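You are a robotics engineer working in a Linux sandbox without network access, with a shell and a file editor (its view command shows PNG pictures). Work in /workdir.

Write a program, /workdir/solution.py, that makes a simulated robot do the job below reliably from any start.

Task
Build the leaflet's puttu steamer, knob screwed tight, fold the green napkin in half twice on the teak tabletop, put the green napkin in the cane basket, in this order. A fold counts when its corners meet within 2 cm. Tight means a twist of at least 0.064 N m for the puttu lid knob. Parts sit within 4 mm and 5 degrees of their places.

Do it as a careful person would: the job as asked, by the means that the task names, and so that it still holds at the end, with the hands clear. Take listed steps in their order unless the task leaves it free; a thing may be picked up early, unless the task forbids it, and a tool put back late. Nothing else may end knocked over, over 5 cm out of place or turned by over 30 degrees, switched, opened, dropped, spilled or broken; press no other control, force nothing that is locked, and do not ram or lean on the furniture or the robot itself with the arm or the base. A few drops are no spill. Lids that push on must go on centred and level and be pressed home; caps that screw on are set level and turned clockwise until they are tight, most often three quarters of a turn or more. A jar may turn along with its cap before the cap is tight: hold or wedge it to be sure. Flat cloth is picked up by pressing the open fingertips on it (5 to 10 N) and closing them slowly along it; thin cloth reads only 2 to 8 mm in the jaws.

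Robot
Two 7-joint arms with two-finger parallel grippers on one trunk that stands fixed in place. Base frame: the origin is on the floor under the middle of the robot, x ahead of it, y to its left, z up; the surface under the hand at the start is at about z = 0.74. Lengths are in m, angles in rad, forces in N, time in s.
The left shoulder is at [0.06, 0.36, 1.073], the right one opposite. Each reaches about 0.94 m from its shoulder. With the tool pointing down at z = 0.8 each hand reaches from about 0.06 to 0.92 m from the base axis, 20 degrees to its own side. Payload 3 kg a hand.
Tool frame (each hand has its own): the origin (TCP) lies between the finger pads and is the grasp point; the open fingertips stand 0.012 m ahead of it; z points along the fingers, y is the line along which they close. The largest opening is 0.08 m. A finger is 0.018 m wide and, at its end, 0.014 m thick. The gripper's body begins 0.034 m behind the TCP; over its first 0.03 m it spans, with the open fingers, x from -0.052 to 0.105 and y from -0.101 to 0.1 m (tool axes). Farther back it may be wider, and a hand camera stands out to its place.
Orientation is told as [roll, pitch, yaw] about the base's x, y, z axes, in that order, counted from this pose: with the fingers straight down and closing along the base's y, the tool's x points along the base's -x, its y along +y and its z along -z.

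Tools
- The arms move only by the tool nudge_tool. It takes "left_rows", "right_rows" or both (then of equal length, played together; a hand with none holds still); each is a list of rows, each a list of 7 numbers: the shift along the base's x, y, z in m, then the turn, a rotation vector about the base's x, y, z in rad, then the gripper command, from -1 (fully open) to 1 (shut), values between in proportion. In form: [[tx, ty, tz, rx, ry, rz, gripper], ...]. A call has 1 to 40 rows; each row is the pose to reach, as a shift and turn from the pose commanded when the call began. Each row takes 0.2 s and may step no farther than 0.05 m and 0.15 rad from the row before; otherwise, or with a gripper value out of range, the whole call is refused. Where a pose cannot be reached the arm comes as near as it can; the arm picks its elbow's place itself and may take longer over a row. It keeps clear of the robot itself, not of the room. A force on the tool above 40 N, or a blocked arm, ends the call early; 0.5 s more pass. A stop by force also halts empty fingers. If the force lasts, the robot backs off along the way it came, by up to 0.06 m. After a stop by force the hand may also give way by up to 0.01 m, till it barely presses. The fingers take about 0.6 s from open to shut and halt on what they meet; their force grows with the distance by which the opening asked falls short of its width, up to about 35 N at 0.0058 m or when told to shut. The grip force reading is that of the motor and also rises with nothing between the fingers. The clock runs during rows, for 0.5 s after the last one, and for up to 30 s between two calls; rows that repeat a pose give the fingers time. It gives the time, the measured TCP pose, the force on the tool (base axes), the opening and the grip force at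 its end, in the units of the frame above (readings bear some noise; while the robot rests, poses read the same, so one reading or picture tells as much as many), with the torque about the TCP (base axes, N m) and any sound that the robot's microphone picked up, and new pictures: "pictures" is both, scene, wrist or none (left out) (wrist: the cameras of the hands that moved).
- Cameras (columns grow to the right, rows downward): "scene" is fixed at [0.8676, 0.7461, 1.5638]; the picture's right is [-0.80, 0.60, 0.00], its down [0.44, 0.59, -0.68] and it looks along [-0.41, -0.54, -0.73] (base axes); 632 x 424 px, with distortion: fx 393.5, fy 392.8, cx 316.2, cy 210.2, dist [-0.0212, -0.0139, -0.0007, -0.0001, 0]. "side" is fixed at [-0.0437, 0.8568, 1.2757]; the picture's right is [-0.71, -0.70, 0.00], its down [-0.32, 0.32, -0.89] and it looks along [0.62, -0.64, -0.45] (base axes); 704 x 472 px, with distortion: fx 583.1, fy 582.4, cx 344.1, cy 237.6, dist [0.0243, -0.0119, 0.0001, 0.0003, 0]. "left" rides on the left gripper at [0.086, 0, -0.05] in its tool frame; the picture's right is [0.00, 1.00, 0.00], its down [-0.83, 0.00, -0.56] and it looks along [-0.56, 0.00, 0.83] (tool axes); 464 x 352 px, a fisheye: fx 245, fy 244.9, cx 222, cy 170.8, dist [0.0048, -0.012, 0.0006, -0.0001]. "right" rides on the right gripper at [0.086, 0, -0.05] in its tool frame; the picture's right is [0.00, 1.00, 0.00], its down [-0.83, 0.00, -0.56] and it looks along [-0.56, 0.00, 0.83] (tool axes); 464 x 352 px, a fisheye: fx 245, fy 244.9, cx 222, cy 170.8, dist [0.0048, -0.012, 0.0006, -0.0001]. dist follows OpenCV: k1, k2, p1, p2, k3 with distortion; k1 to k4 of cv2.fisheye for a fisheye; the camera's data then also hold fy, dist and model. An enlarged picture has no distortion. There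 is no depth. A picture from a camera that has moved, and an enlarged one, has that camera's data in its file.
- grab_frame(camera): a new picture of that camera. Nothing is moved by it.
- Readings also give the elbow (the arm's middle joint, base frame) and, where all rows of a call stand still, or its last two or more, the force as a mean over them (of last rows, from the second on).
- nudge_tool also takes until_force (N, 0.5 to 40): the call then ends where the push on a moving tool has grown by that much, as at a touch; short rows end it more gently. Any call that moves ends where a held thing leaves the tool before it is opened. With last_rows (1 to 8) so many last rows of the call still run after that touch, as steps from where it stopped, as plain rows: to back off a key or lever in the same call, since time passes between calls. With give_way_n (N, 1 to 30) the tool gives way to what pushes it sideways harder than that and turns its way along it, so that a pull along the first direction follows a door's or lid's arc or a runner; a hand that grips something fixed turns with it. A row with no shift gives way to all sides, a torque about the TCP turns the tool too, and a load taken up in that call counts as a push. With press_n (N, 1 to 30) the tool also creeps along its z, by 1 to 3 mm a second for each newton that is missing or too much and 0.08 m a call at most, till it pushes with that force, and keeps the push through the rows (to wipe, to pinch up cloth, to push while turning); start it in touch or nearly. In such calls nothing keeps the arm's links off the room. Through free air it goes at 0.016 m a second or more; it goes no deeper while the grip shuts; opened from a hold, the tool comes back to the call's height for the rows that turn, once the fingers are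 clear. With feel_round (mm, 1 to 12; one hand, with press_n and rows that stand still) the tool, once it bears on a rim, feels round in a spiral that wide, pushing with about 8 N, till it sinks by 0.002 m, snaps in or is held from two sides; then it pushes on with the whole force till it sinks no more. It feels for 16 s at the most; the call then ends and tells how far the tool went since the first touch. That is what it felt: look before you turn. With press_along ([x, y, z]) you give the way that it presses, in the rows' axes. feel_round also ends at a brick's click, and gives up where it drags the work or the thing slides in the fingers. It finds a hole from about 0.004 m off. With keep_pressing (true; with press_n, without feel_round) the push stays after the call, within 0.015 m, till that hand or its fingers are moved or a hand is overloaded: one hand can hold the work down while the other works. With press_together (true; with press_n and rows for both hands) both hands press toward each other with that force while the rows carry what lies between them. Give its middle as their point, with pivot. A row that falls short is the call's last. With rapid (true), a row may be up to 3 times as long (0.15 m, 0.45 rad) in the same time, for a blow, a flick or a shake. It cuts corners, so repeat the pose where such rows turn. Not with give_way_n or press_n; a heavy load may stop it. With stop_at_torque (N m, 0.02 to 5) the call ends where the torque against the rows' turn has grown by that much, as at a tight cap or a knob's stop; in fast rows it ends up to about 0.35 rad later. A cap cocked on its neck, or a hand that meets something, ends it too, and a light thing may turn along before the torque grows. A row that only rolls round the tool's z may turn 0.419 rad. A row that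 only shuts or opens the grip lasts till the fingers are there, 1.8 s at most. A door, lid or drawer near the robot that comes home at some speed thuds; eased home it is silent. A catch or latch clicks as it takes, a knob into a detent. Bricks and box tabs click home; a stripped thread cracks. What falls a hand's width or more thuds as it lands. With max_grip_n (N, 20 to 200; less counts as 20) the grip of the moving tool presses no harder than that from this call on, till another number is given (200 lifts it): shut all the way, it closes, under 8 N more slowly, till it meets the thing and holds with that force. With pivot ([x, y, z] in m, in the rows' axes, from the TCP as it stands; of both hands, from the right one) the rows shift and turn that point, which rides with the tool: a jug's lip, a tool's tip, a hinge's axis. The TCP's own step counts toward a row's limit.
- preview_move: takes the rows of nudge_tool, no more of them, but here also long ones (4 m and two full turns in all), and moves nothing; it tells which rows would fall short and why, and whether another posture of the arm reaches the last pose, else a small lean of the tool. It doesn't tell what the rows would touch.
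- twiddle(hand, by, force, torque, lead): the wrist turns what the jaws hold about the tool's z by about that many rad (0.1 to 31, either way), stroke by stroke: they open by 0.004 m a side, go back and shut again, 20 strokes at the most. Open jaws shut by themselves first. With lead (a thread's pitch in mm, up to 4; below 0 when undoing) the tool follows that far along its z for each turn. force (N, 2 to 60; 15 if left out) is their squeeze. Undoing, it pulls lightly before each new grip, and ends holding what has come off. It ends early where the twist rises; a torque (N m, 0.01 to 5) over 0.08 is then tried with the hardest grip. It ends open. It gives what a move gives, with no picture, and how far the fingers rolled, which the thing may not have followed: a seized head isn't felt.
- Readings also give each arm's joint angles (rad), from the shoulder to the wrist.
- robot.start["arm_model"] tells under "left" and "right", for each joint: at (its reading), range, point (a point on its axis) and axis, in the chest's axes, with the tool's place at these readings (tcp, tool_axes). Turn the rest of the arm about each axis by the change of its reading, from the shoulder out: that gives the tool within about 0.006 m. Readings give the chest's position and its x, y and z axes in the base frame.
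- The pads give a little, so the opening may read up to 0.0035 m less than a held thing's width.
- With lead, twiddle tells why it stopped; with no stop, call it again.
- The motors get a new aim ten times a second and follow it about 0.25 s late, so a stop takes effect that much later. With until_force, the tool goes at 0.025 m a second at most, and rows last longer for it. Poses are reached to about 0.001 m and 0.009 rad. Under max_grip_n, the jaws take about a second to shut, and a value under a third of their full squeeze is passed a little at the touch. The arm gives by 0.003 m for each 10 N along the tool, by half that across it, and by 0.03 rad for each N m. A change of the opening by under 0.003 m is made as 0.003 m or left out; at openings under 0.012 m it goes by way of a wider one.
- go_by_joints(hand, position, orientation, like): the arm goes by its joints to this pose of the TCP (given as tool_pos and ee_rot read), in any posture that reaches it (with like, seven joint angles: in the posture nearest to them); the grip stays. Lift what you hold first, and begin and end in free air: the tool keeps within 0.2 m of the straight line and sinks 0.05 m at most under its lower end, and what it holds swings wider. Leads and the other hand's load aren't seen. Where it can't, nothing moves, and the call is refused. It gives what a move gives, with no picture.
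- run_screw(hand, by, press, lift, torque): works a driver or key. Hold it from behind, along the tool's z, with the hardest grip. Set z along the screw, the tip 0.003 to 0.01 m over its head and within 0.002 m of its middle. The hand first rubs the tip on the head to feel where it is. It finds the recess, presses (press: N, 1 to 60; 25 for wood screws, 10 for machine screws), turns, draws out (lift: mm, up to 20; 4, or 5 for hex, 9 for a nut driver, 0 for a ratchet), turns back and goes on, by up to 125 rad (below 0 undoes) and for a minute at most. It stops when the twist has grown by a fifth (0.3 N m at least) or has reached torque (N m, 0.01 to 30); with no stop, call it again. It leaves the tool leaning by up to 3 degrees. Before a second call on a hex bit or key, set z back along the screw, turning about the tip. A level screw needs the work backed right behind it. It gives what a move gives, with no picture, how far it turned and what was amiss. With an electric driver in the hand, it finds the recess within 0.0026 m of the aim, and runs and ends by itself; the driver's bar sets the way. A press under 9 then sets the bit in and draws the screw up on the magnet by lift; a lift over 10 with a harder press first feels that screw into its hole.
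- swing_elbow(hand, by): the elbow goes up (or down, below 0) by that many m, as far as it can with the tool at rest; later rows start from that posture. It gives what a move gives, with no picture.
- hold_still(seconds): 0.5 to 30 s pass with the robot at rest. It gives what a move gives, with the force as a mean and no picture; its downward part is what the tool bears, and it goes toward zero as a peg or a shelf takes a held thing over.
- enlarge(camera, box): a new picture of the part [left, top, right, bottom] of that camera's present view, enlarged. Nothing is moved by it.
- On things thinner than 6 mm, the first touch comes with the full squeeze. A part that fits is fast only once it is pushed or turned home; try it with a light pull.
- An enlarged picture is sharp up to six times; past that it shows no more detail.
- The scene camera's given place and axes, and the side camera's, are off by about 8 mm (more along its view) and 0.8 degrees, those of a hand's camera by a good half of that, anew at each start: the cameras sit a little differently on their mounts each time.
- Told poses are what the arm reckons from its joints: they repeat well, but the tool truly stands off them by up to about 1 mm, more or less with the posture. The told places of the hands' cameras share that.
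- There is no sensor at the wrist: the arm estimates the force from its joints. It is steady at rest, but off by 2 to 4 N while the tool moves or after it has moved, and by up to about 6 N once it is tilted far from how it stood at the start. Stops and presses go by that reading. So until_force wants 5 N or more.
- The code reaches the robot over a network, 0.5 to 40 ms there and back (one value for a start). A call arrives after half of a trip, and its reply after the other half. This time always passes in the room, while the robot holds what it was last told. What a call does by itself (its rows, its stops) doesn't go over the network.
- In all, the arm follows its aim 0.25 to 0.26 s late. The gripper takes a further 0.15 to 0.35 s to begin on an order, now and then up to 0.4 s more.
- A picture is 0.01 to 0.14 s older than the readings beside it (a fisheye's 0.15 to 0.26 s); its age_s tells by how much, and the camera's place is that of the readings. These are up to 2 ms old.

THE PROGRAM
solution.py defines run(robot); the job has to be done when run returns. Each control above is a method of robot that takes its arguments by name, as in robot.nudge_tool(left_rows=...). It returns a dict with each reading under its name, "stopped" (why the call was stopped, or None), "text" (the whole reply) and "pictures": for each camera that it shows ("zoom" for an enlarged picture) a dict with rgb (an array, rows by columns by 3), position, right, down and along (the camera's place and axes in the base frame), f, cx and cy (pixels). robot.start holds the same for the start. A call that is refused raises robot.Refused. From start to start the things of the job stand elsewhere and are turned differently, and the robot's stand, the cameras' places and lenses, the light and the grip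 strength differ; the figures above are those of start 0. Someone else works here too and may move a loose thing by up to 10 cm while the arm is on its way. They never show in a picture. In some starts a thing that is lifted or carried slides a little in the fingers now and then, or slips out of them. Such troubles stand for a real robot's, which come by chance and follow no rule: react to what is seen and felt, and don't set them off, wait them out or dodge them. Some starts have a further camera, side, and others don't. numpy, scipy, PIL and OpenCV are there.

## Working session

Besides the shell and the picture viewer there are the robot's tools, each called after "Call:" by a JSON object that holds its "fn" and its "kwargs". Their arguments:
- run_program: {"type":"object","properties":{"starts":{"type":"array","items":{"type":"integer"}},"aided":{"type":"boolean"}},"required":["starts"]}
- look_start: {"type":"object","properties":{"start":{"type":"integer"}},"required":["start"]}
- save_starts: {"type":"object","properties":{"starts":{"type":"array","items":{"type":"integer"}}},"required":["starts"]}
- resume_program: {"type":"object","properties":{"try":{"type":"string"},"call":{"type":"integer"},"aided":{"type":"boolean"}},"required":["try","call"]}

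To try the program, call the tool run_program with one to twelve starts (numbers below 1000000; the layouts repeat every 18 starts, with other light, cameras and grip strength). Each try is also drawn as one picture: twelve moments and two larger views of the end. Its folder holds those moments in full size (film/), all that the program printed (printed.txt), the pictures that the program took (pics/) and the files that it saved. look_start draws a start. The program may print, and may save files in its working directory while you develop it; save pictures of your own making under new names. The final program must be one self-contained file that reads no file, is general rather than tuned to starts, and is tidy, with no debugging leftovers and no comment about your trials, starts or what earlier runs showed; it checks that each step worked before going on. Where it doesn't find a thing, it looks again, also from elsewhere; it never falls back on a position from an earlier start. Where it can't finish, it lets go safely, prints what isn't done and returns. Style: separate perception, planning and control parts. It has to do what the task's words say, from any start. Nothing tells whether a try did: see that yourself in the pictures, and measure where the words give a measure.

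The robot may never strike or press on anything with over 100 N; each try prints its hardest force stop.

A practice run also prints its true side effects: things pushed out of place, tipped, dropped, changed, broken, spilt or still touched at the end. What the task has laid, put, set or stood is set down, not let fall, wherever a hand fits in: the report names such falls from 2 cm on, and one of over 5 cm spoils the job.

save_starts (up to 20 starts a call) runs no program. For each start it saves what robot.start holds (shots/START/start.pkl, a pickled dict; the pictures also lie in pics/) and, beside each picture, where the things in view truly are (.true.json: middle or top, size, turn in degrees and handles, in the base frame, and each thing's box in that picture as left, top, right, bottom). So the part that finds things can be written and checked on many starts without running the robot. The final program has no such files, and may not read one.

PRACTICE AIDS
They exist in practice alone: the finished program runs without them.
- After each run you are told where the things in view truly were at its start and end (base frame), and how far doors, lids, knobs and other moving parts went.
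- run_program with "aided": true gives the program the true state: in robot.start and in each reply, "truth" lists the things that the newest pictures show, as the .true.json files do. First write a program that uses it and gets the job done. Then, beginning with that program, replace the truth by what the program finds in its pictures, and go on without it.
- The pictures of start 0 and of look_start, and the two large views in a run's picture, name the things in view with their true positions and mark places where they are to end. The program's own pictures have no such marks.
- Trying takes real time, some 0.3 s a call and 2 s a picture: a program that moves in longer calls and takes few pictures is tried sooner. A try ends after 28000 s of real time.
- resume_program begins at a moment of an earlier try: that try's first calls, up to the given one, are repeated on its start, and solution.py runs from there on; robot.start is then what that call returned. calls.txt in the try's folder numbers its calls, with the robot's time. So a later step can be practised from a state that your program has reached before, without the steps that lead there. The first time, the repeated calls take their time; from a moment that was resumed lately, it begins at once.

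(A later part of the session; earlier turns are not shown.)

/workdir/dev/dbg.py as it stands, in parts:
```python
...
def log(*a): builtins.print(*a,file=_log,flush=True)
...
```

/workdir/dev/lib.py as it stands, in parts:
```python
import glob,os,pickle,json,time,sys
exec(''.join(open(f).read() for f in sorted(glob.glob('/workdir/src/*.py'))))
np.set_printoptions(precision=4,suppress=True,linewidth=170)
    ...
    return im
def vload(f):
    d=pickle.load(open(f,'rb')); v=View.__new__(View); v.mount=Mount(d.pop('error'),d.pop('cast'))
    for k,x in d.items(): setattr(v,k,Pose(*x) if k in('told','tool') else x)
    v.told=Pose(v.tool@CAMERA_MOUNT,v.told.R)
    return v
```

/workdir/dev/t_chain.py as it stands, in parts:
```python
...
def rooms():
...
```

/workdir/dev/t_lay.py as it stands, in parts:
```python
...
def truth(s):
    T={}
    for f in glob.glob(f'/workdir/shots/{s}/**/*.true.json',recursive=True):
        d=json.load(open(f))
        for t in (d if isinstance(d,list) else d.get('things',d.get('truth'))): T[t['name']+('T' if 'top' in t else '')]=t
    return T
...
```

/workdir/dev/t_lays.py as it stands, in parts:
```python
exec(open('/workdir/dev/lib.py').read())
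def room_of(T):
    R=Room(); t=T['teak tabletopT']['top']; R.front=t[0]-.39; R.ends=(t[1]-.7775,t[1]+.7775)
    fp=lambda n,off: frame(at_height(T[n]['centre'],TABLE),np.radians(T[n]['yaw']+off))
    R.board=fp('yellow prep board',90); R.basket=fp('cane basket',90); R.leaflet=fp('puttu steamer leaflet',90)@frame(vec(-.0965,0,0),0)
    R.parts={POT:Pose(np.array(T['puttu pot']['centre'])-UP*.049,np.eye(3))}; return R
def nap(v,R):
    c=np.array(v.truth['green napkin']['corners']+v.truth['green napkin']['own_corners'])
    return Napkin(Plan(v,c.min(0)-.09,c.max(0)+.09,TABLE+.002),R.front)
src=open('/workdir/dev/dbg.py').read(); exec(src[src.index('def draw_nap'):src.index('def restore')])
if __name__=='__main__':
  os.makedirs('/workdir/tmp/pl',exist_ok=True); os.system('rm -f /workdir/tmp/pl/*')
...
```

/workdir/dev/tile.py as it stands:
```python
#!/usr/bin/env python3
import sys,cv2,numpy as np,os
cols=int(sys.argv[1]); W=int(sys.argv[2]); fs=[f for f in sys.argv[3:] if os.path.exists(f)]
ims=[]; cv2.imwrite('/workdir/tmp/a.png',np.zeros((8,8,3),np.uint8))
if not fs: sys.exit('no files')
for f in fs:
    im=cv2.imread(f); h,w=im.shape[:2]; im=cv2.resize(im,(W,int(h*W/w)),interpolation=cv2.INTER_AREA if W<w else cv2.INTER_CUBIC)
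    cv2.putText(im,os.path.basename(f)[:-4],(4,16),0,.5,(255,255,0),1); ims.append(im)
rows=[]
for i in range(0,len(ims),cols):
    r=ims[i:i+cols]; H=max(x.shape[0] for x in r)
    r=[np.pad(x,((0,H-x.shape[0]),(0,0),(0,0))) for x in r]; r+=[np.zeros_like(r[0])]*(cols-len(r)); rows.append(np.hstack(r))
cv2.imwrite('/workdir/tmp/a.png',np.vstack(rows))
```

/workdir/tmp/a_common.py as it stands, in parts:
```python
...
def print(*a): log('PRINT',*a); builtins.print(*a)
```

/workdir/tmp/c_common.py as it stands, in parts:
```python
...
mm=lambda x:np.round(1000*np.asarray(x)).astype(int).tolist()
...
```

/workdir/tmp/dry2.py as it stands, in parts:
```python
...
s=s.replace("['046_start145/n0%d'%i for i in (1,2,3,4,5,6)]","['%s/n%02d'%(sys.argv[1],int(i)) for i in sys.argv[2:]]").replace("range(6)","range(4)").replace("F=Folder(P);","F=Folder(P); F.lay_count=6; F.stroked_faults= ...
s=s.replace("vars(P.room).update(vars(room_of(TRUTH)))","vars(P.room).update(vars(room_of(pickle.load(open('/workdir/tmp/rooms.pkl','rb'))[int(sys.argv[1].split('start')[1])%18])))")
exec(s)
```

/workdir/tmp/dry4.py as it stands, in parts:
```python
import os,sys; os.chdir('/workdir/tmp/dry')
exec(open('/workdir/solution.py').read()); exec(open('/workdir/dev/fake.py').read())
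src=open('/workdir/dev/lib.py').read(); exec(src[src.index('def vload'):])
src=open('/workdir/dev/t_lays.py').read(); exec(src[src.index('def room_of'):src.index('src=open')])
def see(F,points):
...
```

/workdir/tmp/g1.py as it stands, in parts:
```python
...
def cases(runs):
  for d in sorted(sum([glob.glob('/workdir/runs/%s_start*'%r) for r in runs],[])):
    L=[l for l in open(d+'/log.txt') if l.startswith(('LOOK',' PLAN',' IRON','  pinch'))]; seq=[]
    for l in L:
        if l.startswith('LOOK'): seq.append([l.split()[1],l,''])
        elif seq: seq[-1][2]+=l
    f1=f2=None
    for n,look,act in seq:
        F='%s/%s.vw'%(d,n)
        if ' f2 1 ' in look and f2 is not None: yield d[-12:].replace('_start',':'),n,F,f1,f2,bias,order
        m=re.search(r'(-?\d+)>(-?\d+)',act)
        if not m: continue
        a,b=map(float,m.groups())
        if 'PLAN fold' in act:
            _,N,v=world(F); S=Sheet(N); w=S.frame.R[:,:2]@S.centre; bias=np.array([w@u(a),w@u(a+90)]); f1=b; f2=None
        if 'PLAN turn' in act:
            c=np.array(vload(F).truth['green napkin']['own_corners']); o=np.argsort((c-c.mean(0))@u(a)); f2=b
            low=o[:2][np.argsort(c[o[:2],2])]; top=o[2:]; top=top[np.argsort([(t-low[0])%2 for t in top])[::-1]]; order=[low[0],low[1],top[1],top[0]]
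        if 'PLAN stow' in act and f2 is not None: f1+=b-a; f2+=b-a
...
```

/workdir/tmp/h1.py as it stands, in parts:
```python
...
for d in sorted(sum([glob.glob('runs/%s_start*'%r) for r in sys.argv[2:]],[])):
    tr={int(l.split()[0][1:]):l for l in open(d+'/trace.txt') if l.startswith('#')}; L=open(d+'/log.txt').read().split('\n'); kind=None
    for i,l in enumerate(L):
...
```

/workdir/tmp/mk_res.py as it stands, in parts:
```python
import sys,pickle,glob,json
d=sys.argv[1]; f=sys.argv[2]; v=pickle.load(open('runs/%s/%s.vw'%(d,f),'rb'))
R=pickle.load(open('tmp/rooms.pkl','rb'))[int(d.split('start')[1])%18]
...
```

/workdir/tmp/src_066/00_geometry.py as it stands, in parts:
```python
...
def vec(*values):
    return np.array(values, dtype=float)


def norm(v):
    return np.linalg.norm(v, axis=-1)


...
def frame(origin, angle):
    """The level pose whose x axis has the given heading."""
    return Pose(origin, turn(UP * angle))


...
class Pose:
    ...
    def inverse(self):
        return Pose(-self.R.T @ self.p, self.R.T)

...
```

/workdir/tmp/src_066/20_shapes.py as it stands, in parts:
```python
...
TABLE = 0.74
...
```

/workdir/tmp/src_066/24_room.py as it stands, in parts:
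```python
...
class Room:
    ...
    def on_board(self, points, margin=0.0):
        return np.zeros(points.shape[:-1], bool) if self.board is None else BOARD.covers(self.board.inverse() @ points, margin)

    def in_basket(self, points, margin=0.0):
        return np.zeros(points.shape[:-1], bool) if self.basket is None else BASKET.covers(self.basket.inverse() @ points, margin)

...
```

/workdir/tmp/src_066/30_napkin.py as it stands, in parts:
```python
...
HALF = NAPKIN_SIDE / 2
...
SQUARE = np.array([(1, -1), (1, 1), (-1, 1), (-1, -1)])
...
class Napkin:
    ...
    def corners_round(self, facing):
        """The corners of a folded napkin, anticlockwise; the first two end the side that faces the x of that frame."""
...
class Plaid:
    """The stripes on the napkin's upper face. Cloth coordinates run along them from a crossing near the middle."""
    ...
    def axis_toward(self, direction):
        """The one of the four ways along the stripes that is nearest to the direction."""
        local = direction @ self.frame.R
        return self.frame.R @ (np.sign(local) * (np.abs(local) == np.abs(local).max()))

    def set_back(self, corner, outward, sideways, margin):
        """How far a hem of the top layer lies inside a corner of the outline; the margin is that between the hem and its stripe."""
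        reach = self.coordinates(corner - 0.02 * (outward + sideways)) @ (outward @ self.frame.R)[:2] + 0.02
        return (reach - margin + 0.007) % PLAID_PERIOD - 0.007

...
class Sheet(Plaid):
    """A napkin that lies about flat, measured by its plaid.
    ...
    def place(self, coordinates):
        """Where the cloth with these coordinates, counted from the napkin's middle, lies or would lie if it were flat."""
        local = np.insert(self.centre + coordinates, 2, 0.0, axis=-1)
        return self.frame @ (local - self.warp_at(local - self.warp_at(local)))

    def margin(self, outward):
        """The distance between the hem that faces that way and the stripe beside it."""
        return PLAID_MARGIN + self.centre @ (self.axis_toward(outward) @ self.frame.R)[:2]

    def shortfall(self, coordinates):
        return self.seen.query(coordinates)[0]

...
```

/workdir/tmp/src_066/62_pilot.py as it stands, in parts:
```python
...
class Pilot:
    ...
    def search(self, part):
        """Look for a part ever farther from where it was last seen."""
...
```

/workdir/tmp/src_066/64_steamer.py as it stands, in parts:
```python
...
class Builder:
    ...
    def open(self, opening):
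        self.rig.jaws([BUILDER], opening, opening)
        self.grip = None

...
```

View /workdir/tmp/a.png

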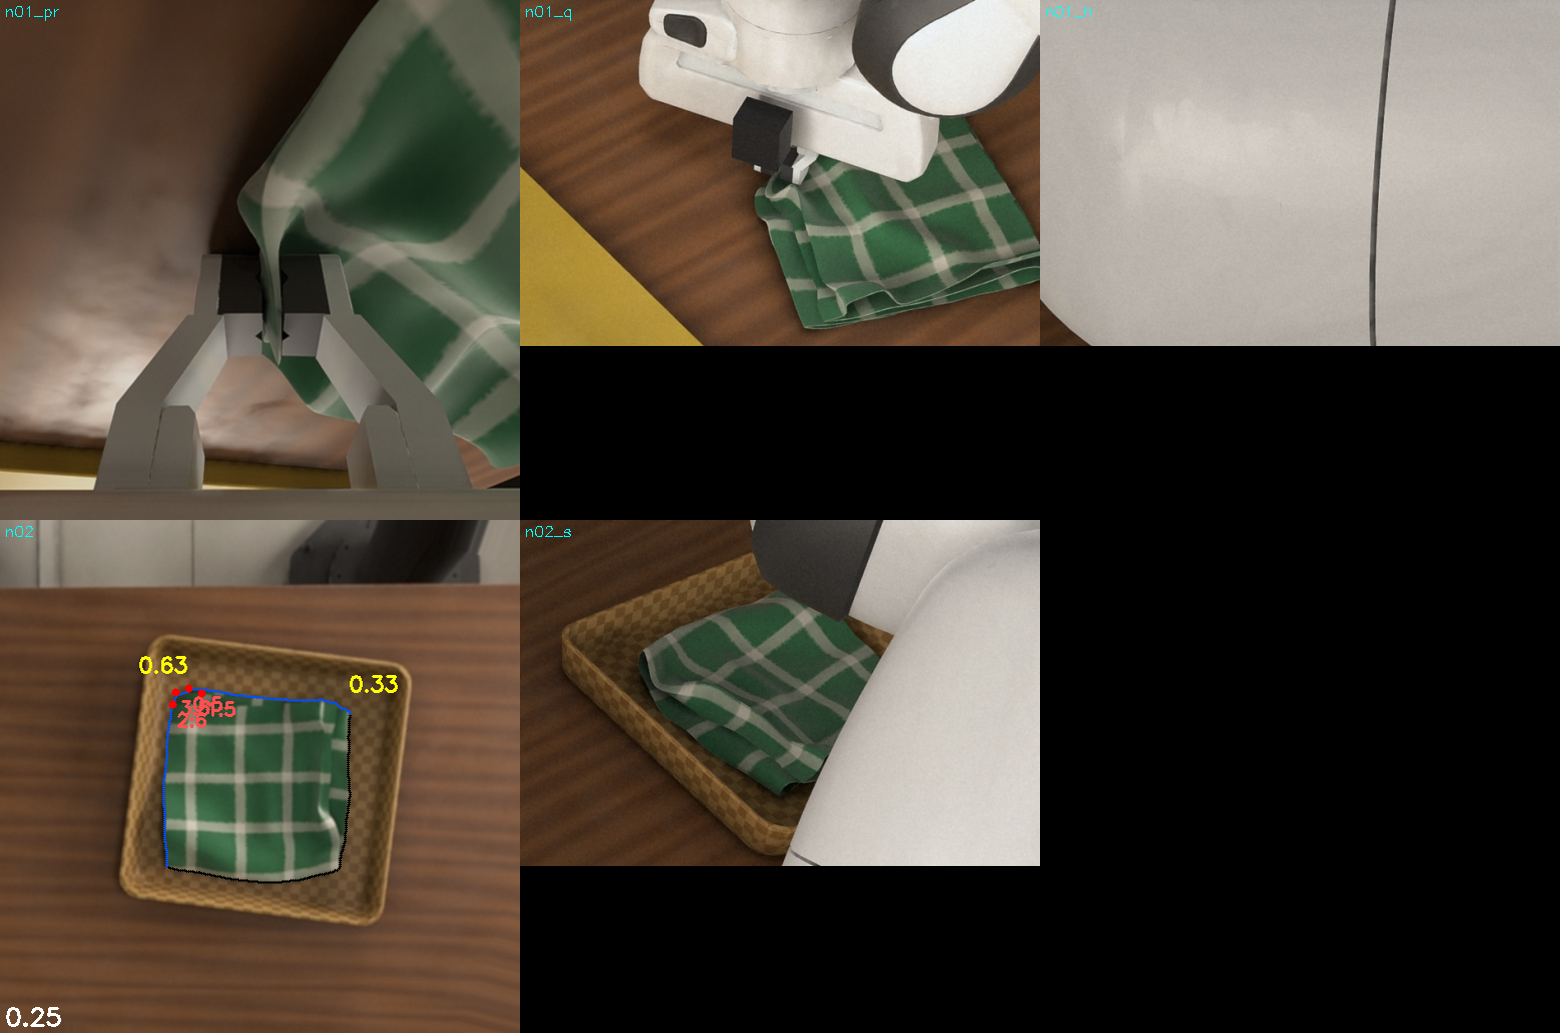

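```bash
cd /workdir; cat > tmp/h2.py <<'E'
import os,sys,re,glob
os.chdir('/workdir/tmp/dry')
exec(''.join(open(f).read() for f in sorted(glob.glob('/workdir/src/*.py'))))
import pickle
src=open('/workdir/dev/lib.py').read(); exec(src[src.index('def vload'):])
src=open('/workdir/dev/t_lays.py').read(); exec(src[src.index('def room_of'):src.index('src=open')])
ROOMS=pickle.load(open('/workdir/tmp/rooms.pkl','rb')); mm=lambda x:np.round(1000*np.asarray(x)).astype(int).tolist()
def load(d,n):
    v=vload('%s/%s.vw'%(d,n)); R=room_of({**ROOMS[int(d.split('start')[1])%18],**v.truth}); return v,nap(v,R),np.array(v.truth['green napkin']['own_corners'])
def one(d):
    L=open(d+'/log.txt').read().split('\n'); last=None; out=[]
    for i,l in enumerate(L):
        if l.startswith('LOOK'): last=l.split()[1]
        if l.startswith(' PLAN fold'):
            a,b=map(lambda x:np.radians(float(x)),re.search(r'(-?\d+)>(-?\d+)',l).groups())
            looks=[x.split()[1] for x in L[i:] if x.startswith('LOOK')][:2]
            if not looks: continue
            v0,N0,c0=load(d,last); S=Sheet(N0); f0=frame(N0.middle,a); q0=f0.inverse()@c0; margins=[S.margin(f0.R@w) for w in ((1,0,0),(-1,0,0))]
            idx={(sx,sy):int(np.argmax(sx*q0[:,0]+sy*q0[:,1])) for sx in(1,-1) for sy in(1,-1)}
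            sh={k:S.shortfall(SQUARE*HALF)[np.argmin(norm(S.place(SQUARE*HALF)-c0[j]))] for k,j in idx.items()}
            for n in looks[-1:]:
                v,N,c=load(d,n); f=frame(N.middle,b); cs=N.corners_round(f); pl=Plaid(N); ow=pl.axis_toward(-f.R[:,0]); s='%s/%s %s '%(d[14:17],d.split('start')[1],n)
                for sy,k,j in((1,2,1),(-1,3,0)):
                    side=pl.axis_toward(sy*f.R[:,1]); bot,top=c[idx[1,sy]],c[idx[-1,sy]]
                    s+='| pre b%2d/z%2d t%2d/z%2d: bot-top %3d lat %3d zb %2d zt %2d seen %3d w %d '%(mm(sh[1,sy]),mm(c0[idx[1,sy],2]-.741),mm(sh[-1,sy]),mm(c0[idx[-1,sy],2]-.741),mm((bot-top)@ow),mm((bot-top)@side),mm(bot[2]-.741),mm(top[2]-.741),mm(pl.set_back(cs[k],ow,side,margins[1]-.002)),mm(norm(cs[k]-cs[j])))
                out.append(s)
    return out
if __name__=='__main__':
    from multiprocessing import Pool
    for o in Pool(os.cpu_count()).map(one,sorted(sum([glob.glob('/workdir/runs/%s_start*'%r) for r in sys.argv[1:]],[]))):
        for s in o: print(s)
E
nproc; time python tmp/h2.py 064 065 066
```

```text
2
064/138 n06 | pre b 4/z 0 t 5/z 3: bot-top  -8 lat  15 zb 15 zt 10 seen  18 w 182 | pre b 5/z11 t 5/z 4: bot-top  -4 lat   4 zb  0 zt  0 seen  18 w 181 
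064/138 n13 | pre b 2/z 8 t 8/z 1: bot-top  -5 lat   5 zb  0 zt  2 seen  12 w 179 | pre b 5/z 8 t 8/z11: bot-top -12 lat  18 zb 22 zt 14 seen  -2 w 179 
064/198 n11 | pre b 6/z 0 t12/z 0: bot-top  -4 lat  -4 zb -14 zt -8 seen   0 w 188 | pre b 6/z 8 t 7/z 5: bot-top  -2 lat  -8 zb  4 zt 12 seen  20 w 181 
064/198 n23 | pre b 6/z 0 t11/z13: bot-top -13 lat -18 zb -1 zt  2 seen   8 w 173 | pre b 8/z11 t 8/z11: bot-top -24 lat  -1 zb 23 zt 18 seen  13 w 176 
064/199 n08 | pre b 5/z 0 t 6/z 0: bot-top  -7 lat  -6 zb  0 zt  0 seen  13 w 173 | pre b 6/z 0 t 9/z 0: bot-top  -3 lat   5 zb 13 zt 13 seen  22 w 174 
064/203 n11 | pre b 7/z 5 t 7/z 0: bot-top  -5 lat  10 zb  0 zt 12 seen   0 w 171 | pre b 4/z 7 t11/z 0: bot-top  -1 lat  -6 zb  0 zt  0 seen  -1 w 176 
064/203 n22 | pre b 5/z11 t 7/z 0: bot-top  -2 lat  27 zb 16 zt 19 seen  -4 w 183 | pre b 5/z 0 t 3/z15: bot-top  -5 lat   2 zb  0 zt  3 seen  43 w 181 
064/204 n08 | pre b 8/z24 t13/z11: bot-top  -9 lat  10 zb  0 zt 21 seen   3 w 181 | pre b 5/z 0 t 5/z 0: bot-top -17 lat  25 zb 20 zt 20 seen  15 w 179 
064/206 n08 | pre b 3/z16 t 5/z 0: bot-top -28 lat -14 zb -1 zt  0 seen  16 w 176 | pre b 7/z 0 t 8/z 0: bot-top  -2 lat  15 zb  8 zt  1 seen  23 w 173 
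064/207 n06 | pre b 6/z 5 t 4/z 0: bot-top   0 lat   9 zb 16 zt  9 seen  20 w 184 | pre b 6/z 2 t14/z 0: bot-top -12 lat   3 zb  0 zt  7 seen  12 w 182 
064/208 n07 | pre b 9/z16 t 9/z15: bot-top -19 lat  17 zb 13 zt  0 seen  18 w 183 | pre b 5/z 0 t 4/z 0: bot-top  -7 lat  -3 zb  0 zt  1 seen  19 w 179 
064/211 n09 | pre b 5/z 0 t 9/z 0: bot-top  14 lat   5 zb 11 zt 16 seen   9 w 185 | pre b 9/z15 t 9/z15: bot-top -11 lat  -7 zb  0 zt  0 seen  -7 w 181 
064/213 n07 | pre b 5/z13 t 5/z13: bot-top  -9 lat   1 zb  0 zt  6 seen  20 w 176 | pre b 8/z 0 t 8/z 0: bot-top  -6 lat  10 zb 14 zt 12 seen  18 w 182 
064/214 n07 | pre b 5/z 0 t 8/z 9: bot-top   6 lat  11 zb  0 zt  6 seen   2 w 178 | pre b 6/z 4 t 1/z 7: bot-top -24 lat   8 zb  0 zt  6 seen   2 w 181 
065/216 n06 | pre b 4/z 0 t 7/z12: bot-top  -5 lat   5 zb  0 zt  0 seen   0 w 180 | pre b 4/z 0 t 5/z11: bot-top   1 lat   4 zb  1 zt  7 seen   1 w 165 
065/217 n06 | pre b 7/z 0 t 9/z 2: bot-top  -2 lat  -4 zb  0 zt  4 seen   2 w 168 | pre b 2/z 0 t 2/z12: bot-top  -1 lat   0 zb  0 zt  9 seen   0 w 177 
065/219 n09 | pre b 5/z 0 t 3/z17: bot-top  -6 lat  -7 zb  0 zt  0 seen   1 w 166 | pre b 6/z 4 t 6/z 7: bot-top -10 lat   8 zb  0 zt  7 seen   1 w 168 
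065/220 n13 | pre b 7/z 0 t 6/z 4: bot-top  -7 lat   0 zb  4 zt  4 seen   0 w 178 | pre b 7/z 0 t 4/z13: bot-top  -5 lat  -2 zb  6 zt 13 seen   2 w 180 
065/221 n10 | pre b 3/z 0 t 6/z 0: bot-top  -3 lat  -6 zb  0 zt  0 seen   1 w 165 | pre b 5/z 4 t 5/z11: bot-top  -3 lat   5 zb  0 zt  4 seen   2 w 165 
065/222 n09 | pre b 6/z 8 t 9/z15: bot-top  24 lat -16 zb  0 zt 13 seen  25 w 180 | pre b 6/z10 t 7/z13: bot-top   6 lat  14 zb  5 zt 15 seen  -2 w 163 
065/222 n16 | pre b 5/z 8 t 7/z15: bot-top -37 lat -24 zb  0 zt  5 seen   0 w 163 | pre b 7/z10 t12/z14: bot-top  -2 lat   4 zb  0 zt 13 seen  -1 w 167 
065/223 n14 | pre b 8/z 9 t15/z 9: bot-top -54 lat -38 zb  0 zt  0 seen   1 w 178 | pre b 9/z10 t10/z 0: bot-top  -2 lat   3 zb  0 zt  0 seen   2 w 168 
065/225 n07 | pre b 6/z 1 t11/z 0: bot-top  -3 lat   2 zb  0 zt  0 seen   0 w 176 | pre b 4/z10 t 7/z 0: bot-top  -4 lat  -1 zb  0 zt  0 seen   1 w 166 
066/228 n05 | pre b 5/z 5 t 2/z 9: bot-top -48 lat -42 zb  1 zt  0 seen   1 w 177 | pre b 7/z 1 t 4/z 3: bot-top -17 lat  11 zb  6 zt  3 seen   2 w 180 
066/228 n17 | pre b 4/z 2 t 6/z 8: bot-top  -1 lat  -8 zb  0 zt  4 seen  -1 w 175 | pre b 8/z 7 t 4/z20: bot-top  -2 lat  16 zb  3 zt 21 seen   0 w 178 
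066/231 n08 | pre b 9/z 0 t 8/z10: bot-top  -7 lat  14 zb  2 zt  1 seen   0 w 180 | pre b 8/z 0 t11/z 0: bot-top  15 lat  -9 zb  6 zt  1 seen  13 w 175 
066/232 n06 | pre b 3/z 4 t 5/z12: bot-top -61 lat -10 zb  0 zt  0 seen   1 w 162 | pre b 3/z 0 t 5/z12: bot-top -16 lat  -8 zb  0 zt  9 seen   1 w 182 
066/232 n13 | pre b 6/z 0 t 4/z 5: bot-top  11 lat -29 zb  0 zt  5 seen  11 w 163 | pre b 5/z 0 t 8/z11: bot-top -34 lat  30 zb  0 zt 10 seen  -5 w 182 
066/234 n05 | pre b 5/z 0 t 5/z 2: bot-top  -7 lat  -2 zb  0 zt  3 seen   1 w 180 | pre b 5/z 0 t 5/z10: bot-top  -2 lat   6 zb  1 zt 10 seen   0 w 166 
066/235 n11 | pre b 5/z13 t15/z 0: bot-top -30 lat   3 zb  2 zt  0 seen   0 w 182 | pre b 7/z10 t 4/z 0: bot-top  -5 lat  -7 zb  0 zt  0 seen   2 w 179 
066/237 n11 | pre b 4/z 0 t 9/z 4: bot-top  -6 lat  19 zb  0 zt  4 seen   0 w 166 | pre b 6/z 8 t11/z 0: bot-top  -3 lat  -9 zb  0 zt  0 seen   1 w 176 
066/243 n13 | pre b 3/z 0 t 8/z19: bot-top  -1 lat  18 zb  7 zt 21 seen   0 w 170 | pre b 4/z12 t 6/z 3: bot-top   0 lat -11 zb  0 zt  0 seen   2 w 169 
066/246 n07 | pre b 3/z 2 t 7/z 0: bot-top  -5 lat  -6 zb  0 zt  0 seen   2 w 173 | pre b 2/z 3 t 5/z 8: bot-top  -7 lat   5 zb  0 zt  5 seen   3 w 170 
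066/249 n15 | pre b 5/z 8 t 7/z10: bot-top -11 lat  -7 zb  0 zt  0 seen   2 w 172 | pre b 8/z 0 t 4/z 2: bot-top  -7 lat   6 zb  0 zt  3 seen   2 w 180 
066/252 n12 | pre b 7/z 0 t 5/z11: bot-top   2 lat  -1 zb  0 zt 12 seen  -2 w 175 | pre b 4/z 0 t 6/z 0: bot-top  -6 lat  -2 zb  1 zt  0 seen   1 w 180 
066/253 n06 | pre b 7/z16 t 2/z 6: bot-top   9 lat  -8 zb  0 zt 10 seen   6 w 178 | pre b 5/z 0 t 3/z 8: bot-top  -8 lat   7 zb  2 zt  9 seen   2 w 179 
066/261 n06 | pre b 9/z 7 t 2/z 4: bot-top -29 lat  -9 zb -1 zt  3 seen   3 w 151 | pre b 6/z 0 t11/z 0: bot-top  -5 lat   0 zb  0 zt  0 seen   1 w 174 
066/261 n14 | pre b 9/z 0 t 4/z11: bot-top  -1 lat  -4 zb  6 zt 10 seen   1 w 162 | pre b 7/z 2 t12/z 5: bot-top  -3 lat   4 zb  0 zt  5 seen   1 w 166 
real	0m8.519s
user	0m15.773s
sys	0m0.605s
```

```bash
cd /workdir; cat > tmp/h3.py <<'E'
exec(open('/workdir/tmp/h2.py').read().split("def one")[0])
def one(d):
    L=open(d+'/log.txt').read().split('\n'); last=None; out=[]
    for i,l in enumerate(L):
        if l.startswith('LOOK'): last=l.split()[1]
        if l.startswith(' PLAN fold'):
            a,b=map(lambda x:np.radians(float(x)),re.search(r'(-?\d+)>(-?\d+)',l).groups()); e=eval(re.search(r'\[.*?\]',l)[0])
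            looks=[x.split()[1] for x in L[i:] if x.startswith('LOOK')][:1]
            if not looks: continue
            v0,N0,c0=load(d,last); R=room_of({**ROOMS[int(d.split('start')[1])%18],**v0.truth}); f0=frame(N0.middle,a); q0=f0.inverse()@c0
            idx={(sx,sy):int(np.argmax(sx*q0[:,0]+sy*q0[:,1])) for sx in(1,-1) for sy in(1,-1)}
            end=frame(vec(R.front+e[0]/1000,e[1]/1000,TABLE),b)
            v,N,c=load(d,looks[0]); s='%s/%s %4.0f>%4.0f '%(d[14:17],d.split('start')[1],np.degrees(a),np.degrees(b))
            xs=np.arange(-.16,-.5,-.005)
            def first(y):
                p=end@np.c_[xs,0*xs+y,0*xs]; hit=R.on_board(p)|R.in_basket(p)
                return '%s%d'%('bK'[int(R.in_basket(p)[hit.argmax()])],-1000*xs[hit.argmax()]) if hit.any() else '-'
            s+=' '.join('%5s'%first(y) for y in(.17,0,-.17))
            for sy in(1,-1):
                q=end.inverse()@c[[idx[1,sy],idx[-1,sy]]]; s+=' | i%d z%2d bot %s top %s'%(idx[1,sy],mm(c0[idx[1,sy],2]-.741),mm(q[0,:2]),mm(q[1,:2]))
            out.append(s)
    return out
from multiprocessing import Pool
for o in Pool(2).map(one,sorted(sum([glob.glob('/workdir/runs/%s_start*'%r) for r in sys.argv[1:]],[]))):
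    for s in o: print(s)
E
python tmp/h3.py 065 066; cat src/47_spreading.py
```

```text
065/216  -25>  68     -  K310  K310 | i1 z 0 bot [-142, 183] top [-146, 177] | i2 z 0 bot [-146, -170] top [-146, -168]
065/217 -172>  90  K300  K260     - | i0 z 0 bot [-140, 178] top [-140, 182] | i1 z 0 bot [-144, -171] top [-143, -170]
065/219  -18> -75  b245  b235  b275 | i1 z 0 bot [-143, 170] top [-147, 176] | i0 z 4 bot [-139, -183] top [-148, -176]
065/220   81>  82  K375  K310     - | i0 z 0 bot [-139, 175] top [-148, 175] | i1 z 0 bot [-137, -173] top [-143, -176]
065/221  171>  98  K425  K265     - | i1 z 0 bot [-139, 181] top [-142, 187] | i0 z 4 bot [-140, -167] top [-141, -163]
065/222  167>  90  K245  K245     - | i3 z 8 bot [-160, 167] top [-136, 183] | i2 z10 bot [-145, -183] top [-139, -169]
065/222  162>  90  K245  K245     - | i3 z 8 bot [-104, 163] top [-142, 183] | i2 z10 bot [-140, -176] top [-133, -171]
065/223  145>  90     -  K245     - | i1 z 9 bot [-90, 149] top [-141, 172] | i2 z10 bot [-143, -171] top [-145, -167]
065/225 -179> -98     -  b375  b340 | i0 z 1 bot [-144, 172] top [-148, 167] | i1 z10 bot [-136, -179] top [-140, -180]
066/228  177>-120     -     -  b225 | i3 z 5 bot [-97, 134] top [-143, 175] | i0 z 1 bot [-120, -186] top [-145, -177]
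066/228 -179>-120     -     -  b225 | i1 z 2 bot [-142, 171] top [-143, 177] | i2 z 7 bot [-134, -182] top [-136, -164]
066/231  -24> -83     -  b250  b245 | i2 z 0 bot [-143, 172] top [-150, 157] | i1 z 0 bot [-157, -180] top [-143, -189]
066/232 -180>-112     -     -  b320 | i0 z 4 bot [-75, 167] top [-135, 180] | i1 z 0 bot [-141, -167] top [-157, -174]
066/232 -175>-112     -     -  b320 | i3 z 0 bot [-138, 161] top [-125, 189] | i2 z 0 bot [-119, -195] top [-150, -162]
066/234   -6>  75     -  K285     - | i1 z 0 bot [-142, 181] top [-148, 182] | i2 z 0 bot [-144, -174] top [-145, -167]
066/235  -82> -83  b265  b280     - | i3 z13 bot [-113, 183] top [-140, 180] | i0 z10 bot [-141, -168] top [-144, -175]
066/237    3>  82     -  K275  K315 | i2 z 0 bot [-141, 188] top [-143, 165] | i3 z 8 bot [-139, -162] top [-143, -171]
066/243   89>  90     -  K310     - | i2 z 0 bot [-138, 182] top [-131, 157] | i3 z12 bot [-141, -169] top [-142, -180]
066/246  169>-120     -     -  b245 | i1 z 2 bot [-139, 168] top [-144, 174] | i0 z 3 bot [-137, -180] top [-143, -175]
066/249  -21> -90     -  b225  b195 | i3 z 8 bot [-133, 174] top [-146, 182] | i0 z 0 bot [-137, -176] top [-147, -170]
066/252 -180>-112     -  b300  b225 | i0 z 0 bot [-141, 172] top [-138, 172] | i1 z 0 bot [-142, -178] top [-147, -180]
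066/253  172>  82     -  K270     - | i3 z16 bot [-153, 172] top [-144, 181] | i0 z 0 bot [-140, -178] top [-147, -171]
066/261  177>-105     -  b350  b290 | i3 z 7 bot [-101, 169] top [-130, 179] | i0 z 0 bot [-132, -170] top [-138, -169]
066/261  179>-105     -  b350  b290 | i3 z 0 bot [-141, 165] top [-141, 169] | i2 z 2 bot [-142, -181] top [-142, -170]
# ---------------------------------------------------------------------------
# Planning: spreading the napkin
# ---------------------------------------------------------------------------

HEM_INSET, OVERHANG = 0.013, 0.05
SKIM_INSET, SKIM_OPENING = 0.038, 0.042
HEM_HANG_LENGTH = NAPKIN_SIDE - 0.025
FLAT_ENOUGH, WIDEST_FLAP, STROKE_HEIGHT = 0.011, 0.06, 0.0035


def outline_hangs(napkin, inset, **details):
    """Hangs from pairs of points near the outline, the most promising first.

    The best pair lies on one hem, far apart and clear of the corners, which keep a crease where they are pinched.
    """
    step = 8
    hem = napkin.hem
    near_hem = ndimage.uniform_filter1d(ndimage.maximum_filter1d(hem * 1.0, 11, mode="wrap"), 21, mode="wrap")[::step]
    points = (napkin.outline + inset * np.cross(UP, napkin.tangents))[::step]
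    corners = np.array([tip.p for tip in napkin.tips if tip.may_be_corner] + [UP])
    to_corner = norm(points[:, None] - corners).min(axis=1)
    worth = 0.4 * near_hem - 30 * (OVERHANG - 0.008 - to_corner).clip(0)
    cloth = napkin.plan.grid[napkin.mask][::97]
    found = []
    for i, j in itertools.permutations(range(len(points)), 2):
        span, steps = norm(points[j] - points[i]), (j - i) * step % len(hem)
        if not NARROWEST_SPAN < span < WIDEST_SPAN - 0.05:
            continue
        behind = np.mean(np.cross(points[j] - points[i], cloth - points[i])[:, 2] > 0)
        straight = steps * OUTLINE_STEP < 1.15 * span
        along_hem = straight * np.take(hem, i * step + np.arange(steps), mode="wrap").mean()
        if behind > 0.3:
            width = min(span + 0.18, NAPKIN_SIDE) if along_hem > 0.5 else NAPKIN_SIDE
            overhangs = np.minimum(to_corner[[j, i]], 0.12)
            hang = hang_between(points[j], points[i], HEM_HANG_LENGTH + HEM_INSET - inset, width, offset=(overhangs[0] - overhangs[1]) / 2,
                                slack=0.04 if along_hem > 0.5 else WIDEST_SPAN - span, **details)
            found.append((worth[i] + worth[j] + along_hem * np.interp(span, (0.11, 0.2), (0, 1)) + 3 * min(span, 0.26) + 0.6 * behind, hang))
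    return [hang for _, hang in sorted(found, key=lambda entry: -entry[0])]


def tip_hangs(napkin):
    """Hangs from one point that sticks out, the farthest first."""
    tips = sorted(napkin.tips, key=lambda tip: -norm(tip.p - napkin.middle))
    return [Hang(frame(at_height(tip.p + 0.03 * tip.inward, TABLE), heading(-tip.inward) + angle), 0.0, 0.42, 0.22)
            for angle in (0, np.pi / 2) for tip in tips]


def hem_hangs(sheet):
    """Hangs from the hems of a spread napkin whose faults lie underneath, the most promising first.

    A flipped lay brings the faults to the top, where they can be stroked out; any other can only open those that trail.
    """
    faults = sheet.gaps > FLAT_ENOUGH
    found = []
    for k, (start, end) in enumerate(HEMS[:, [0, -1]]):
        outward, onward = unit(start + end), unit(end - start)
        for overhangs in itertools.product(OVERHANG + vec(0, 0.02, 0.04), repeat=2):
            ends = np.array([end - overhangs[0] * onward, start + overhangs[1] * onward])
            on_flaps = (sheet.shortfall(ends + np.outer((0.012, -0.012), onward)) - 0.008).clip(0, 0.012).sum()
            ends -= np.outer(HEM_INSET + sheet.shortfall(ends), outward)
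            hang = hang_between(*sheet.place(ends), HEM_HANG_LENGTH, NAPKIN_SIDE, offset=(overhangs[0] - overhangs[1]) / 2)
            worth = -60 * on_flaps - 10 * sum(overhangs) - 0.3 * abs(hang.edge.R[1, 0])
            found += [(worth + faults[k - 2].sum() / max(faults.sum(), 1), hang), (worth + 0.9, hang.reversed())]
    return [hang for _, hang in sorted(found, key=lambda entry: -entry[0])]


def takeable(space, hangs, shunned, count):
    """So many of the hangs, unlike each other and the shunned ones, as the hands can pinch."""
    chosen = []
    for start in range(0, min(len(hangs), 900), 150):
        batch = hangs[start:start + 150]
        for hang, ease in zip(batch, best_pick_eases(space, batch)):
            is_new = all(hang.apart(known) > 0.035 or hang.flipped != known.flipped for known in chosen)
            if ease > 0.15 and is_new and all(hang.apart(known) > 0.06 for known in shunned):
                chosen.append(hang)
                if len(chosen) == count:
                    return chosen
    return chosen


def plan_relaying(space, hangs, plough_only=False):
    """The first of the hangs that can be laid out, with its trailing hem and a midline where they can be taken next."""
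    room = space.room

    def lays(hang):
        plain = table_lays(room, hang, 0.03, False)
        return plain * (not plough_only) + ploughing(room, hang, plain, 1.0 if hang.is_hem else 0.3)

    def sequel(hang, options):
        def ease(ahead, aside, angle, **details):
            lines = [replace(hang, edge=lay.end @ frame(vec(ahead, aside, 0), angle), **details) for lay in options]
            return best_pick_eases(space, lines).clip(0, 0.4) / 0.4

        merits = 2 * ease(0.025 - hang.length, hang.offset, np.pi, span=0.24)
        if hang.flipped:
            merits += sum(0.5 * ease(way, 0, 0, dip=hang.rake, opening=PARTING) for way in (0.035, 0.055))
        if hang.is_hem:
            across, lengthwise = (ease(0.035 - HALF, hang.offset, angle, span=NAPKIN_SIDE - 0.036, opening=0.065) for angle in (0, np.pi / 2))
            merits += 2 * across + lengthwise
        return merits

    return first_feasible(space, hangs, lays, sequel)


def plan_spreading(space, napkin, shunned, skimming):
    """A carry that spreads the napkin further; skimming, the fingers take only the top layer."""
    hangs = outline_hangs(napkin, SKIM_INSET, opening=SKIM_OPENING, dip=0.0) if skimming else outline_hangs(napkin, HEM_INSET)
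    hangs = takeable(space, hangs, shunned, 8) + takeable(space, tip_hangs(napkin), shunned, 6)
    return plan_relaying(space, [way for hang in hangs for way in (hang, hang.reversed())[::-1 if hang.is_hem else 1]])


def plan_smoothing(space, sheet, shunned):
    hangs = takeable(space, hem_hangs(sheet), shunned, 10)
    return plan_relaying(space, hangs, plough_only=True) or plan_relaying(space, hangs)


def stroke_lines(sheet):
    """The lines (from, to) along which a finger can push open what is turned over at the napkin's rim."""
    lines = []
    for point in HEMS[:, :-1].reshape(-1, 2):
        outward = unit(np.trunc(point / (HALF - 0.001)))
        is_corner, lack = bool(outward.all()), sheet.lack(point)
        gap = norm(lack) * (lack @ outward > 0)
        if FLAT_ENOUGH + (-0.002 if is_corner else 0.002) < gap < WIDEST_FLAP:
            way = unit(lack * (gap > 0) + 0.008 * outward)
            lines.append(sheet.place(point - 0.005 * outward + np.outer((-0.03 - 2 * max(gap, 0.008), 0.016), way)))
    return lines


def plan_stroke(space, line, last_hand):
    """The hand and the two ends of its path for a stroke just over the cloth, or None."""
    ahead, ranked = unit(line[1] - line[0]), []
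    height = space.room.floor(np.linspace(*line, 5)[:, None] + ring(0.018, 0, 8)).max() + STROKE_HEIGHT
    for hand, yaw, rake in itertools.product(HANDS, np.arange(8) * np.pi / 4, (0.0, RAKE)):
        tool = Pose(np.zeros(3), turn(rake * np.cross(ahead, UP)) @ pointing_down(heading(ahead) + yaw))
        tips = tool @ np.array(list(itertools.product((-0.009, 0.009), (-0.014, 0.014), (FINGERTIP,))))
        poses = [tool.shifted(at_height(point, height - tips[:, 2].min())) for point in np.linspace(*line, 3)]
        ease = space.path_ease({hand: poses}, 0.0)
        if ease > 0.1:
            ranked.append((min(ease, 0.6) + 0.25 * (hand == last_hand) - 0.1 * abs(np.sin(2 * yaw)) - 0.2 * rake - 0.03 * tool.R[0, 0], hand, poses[::2]))
    return max(ranked, key=lambda entry: entry[0])[1:] if ranked else None
```

```bash
cd /workdir; R=runs/066_start; python dev/tile.py 4 400 ${R}234/n05.png ${R}234/n05_s.png ${R}234/n07.png runs/067_start234/n02.png ${R}261/n14.png ${R}261/n14_s.png ${R}261/n15.png ${R}243/n13_s.png ${R}237/n11_s.png ${R}246/n07_s.png ${R}249/n15_s.png ${R}235/n11_s.png
```

```text
(no output)
```

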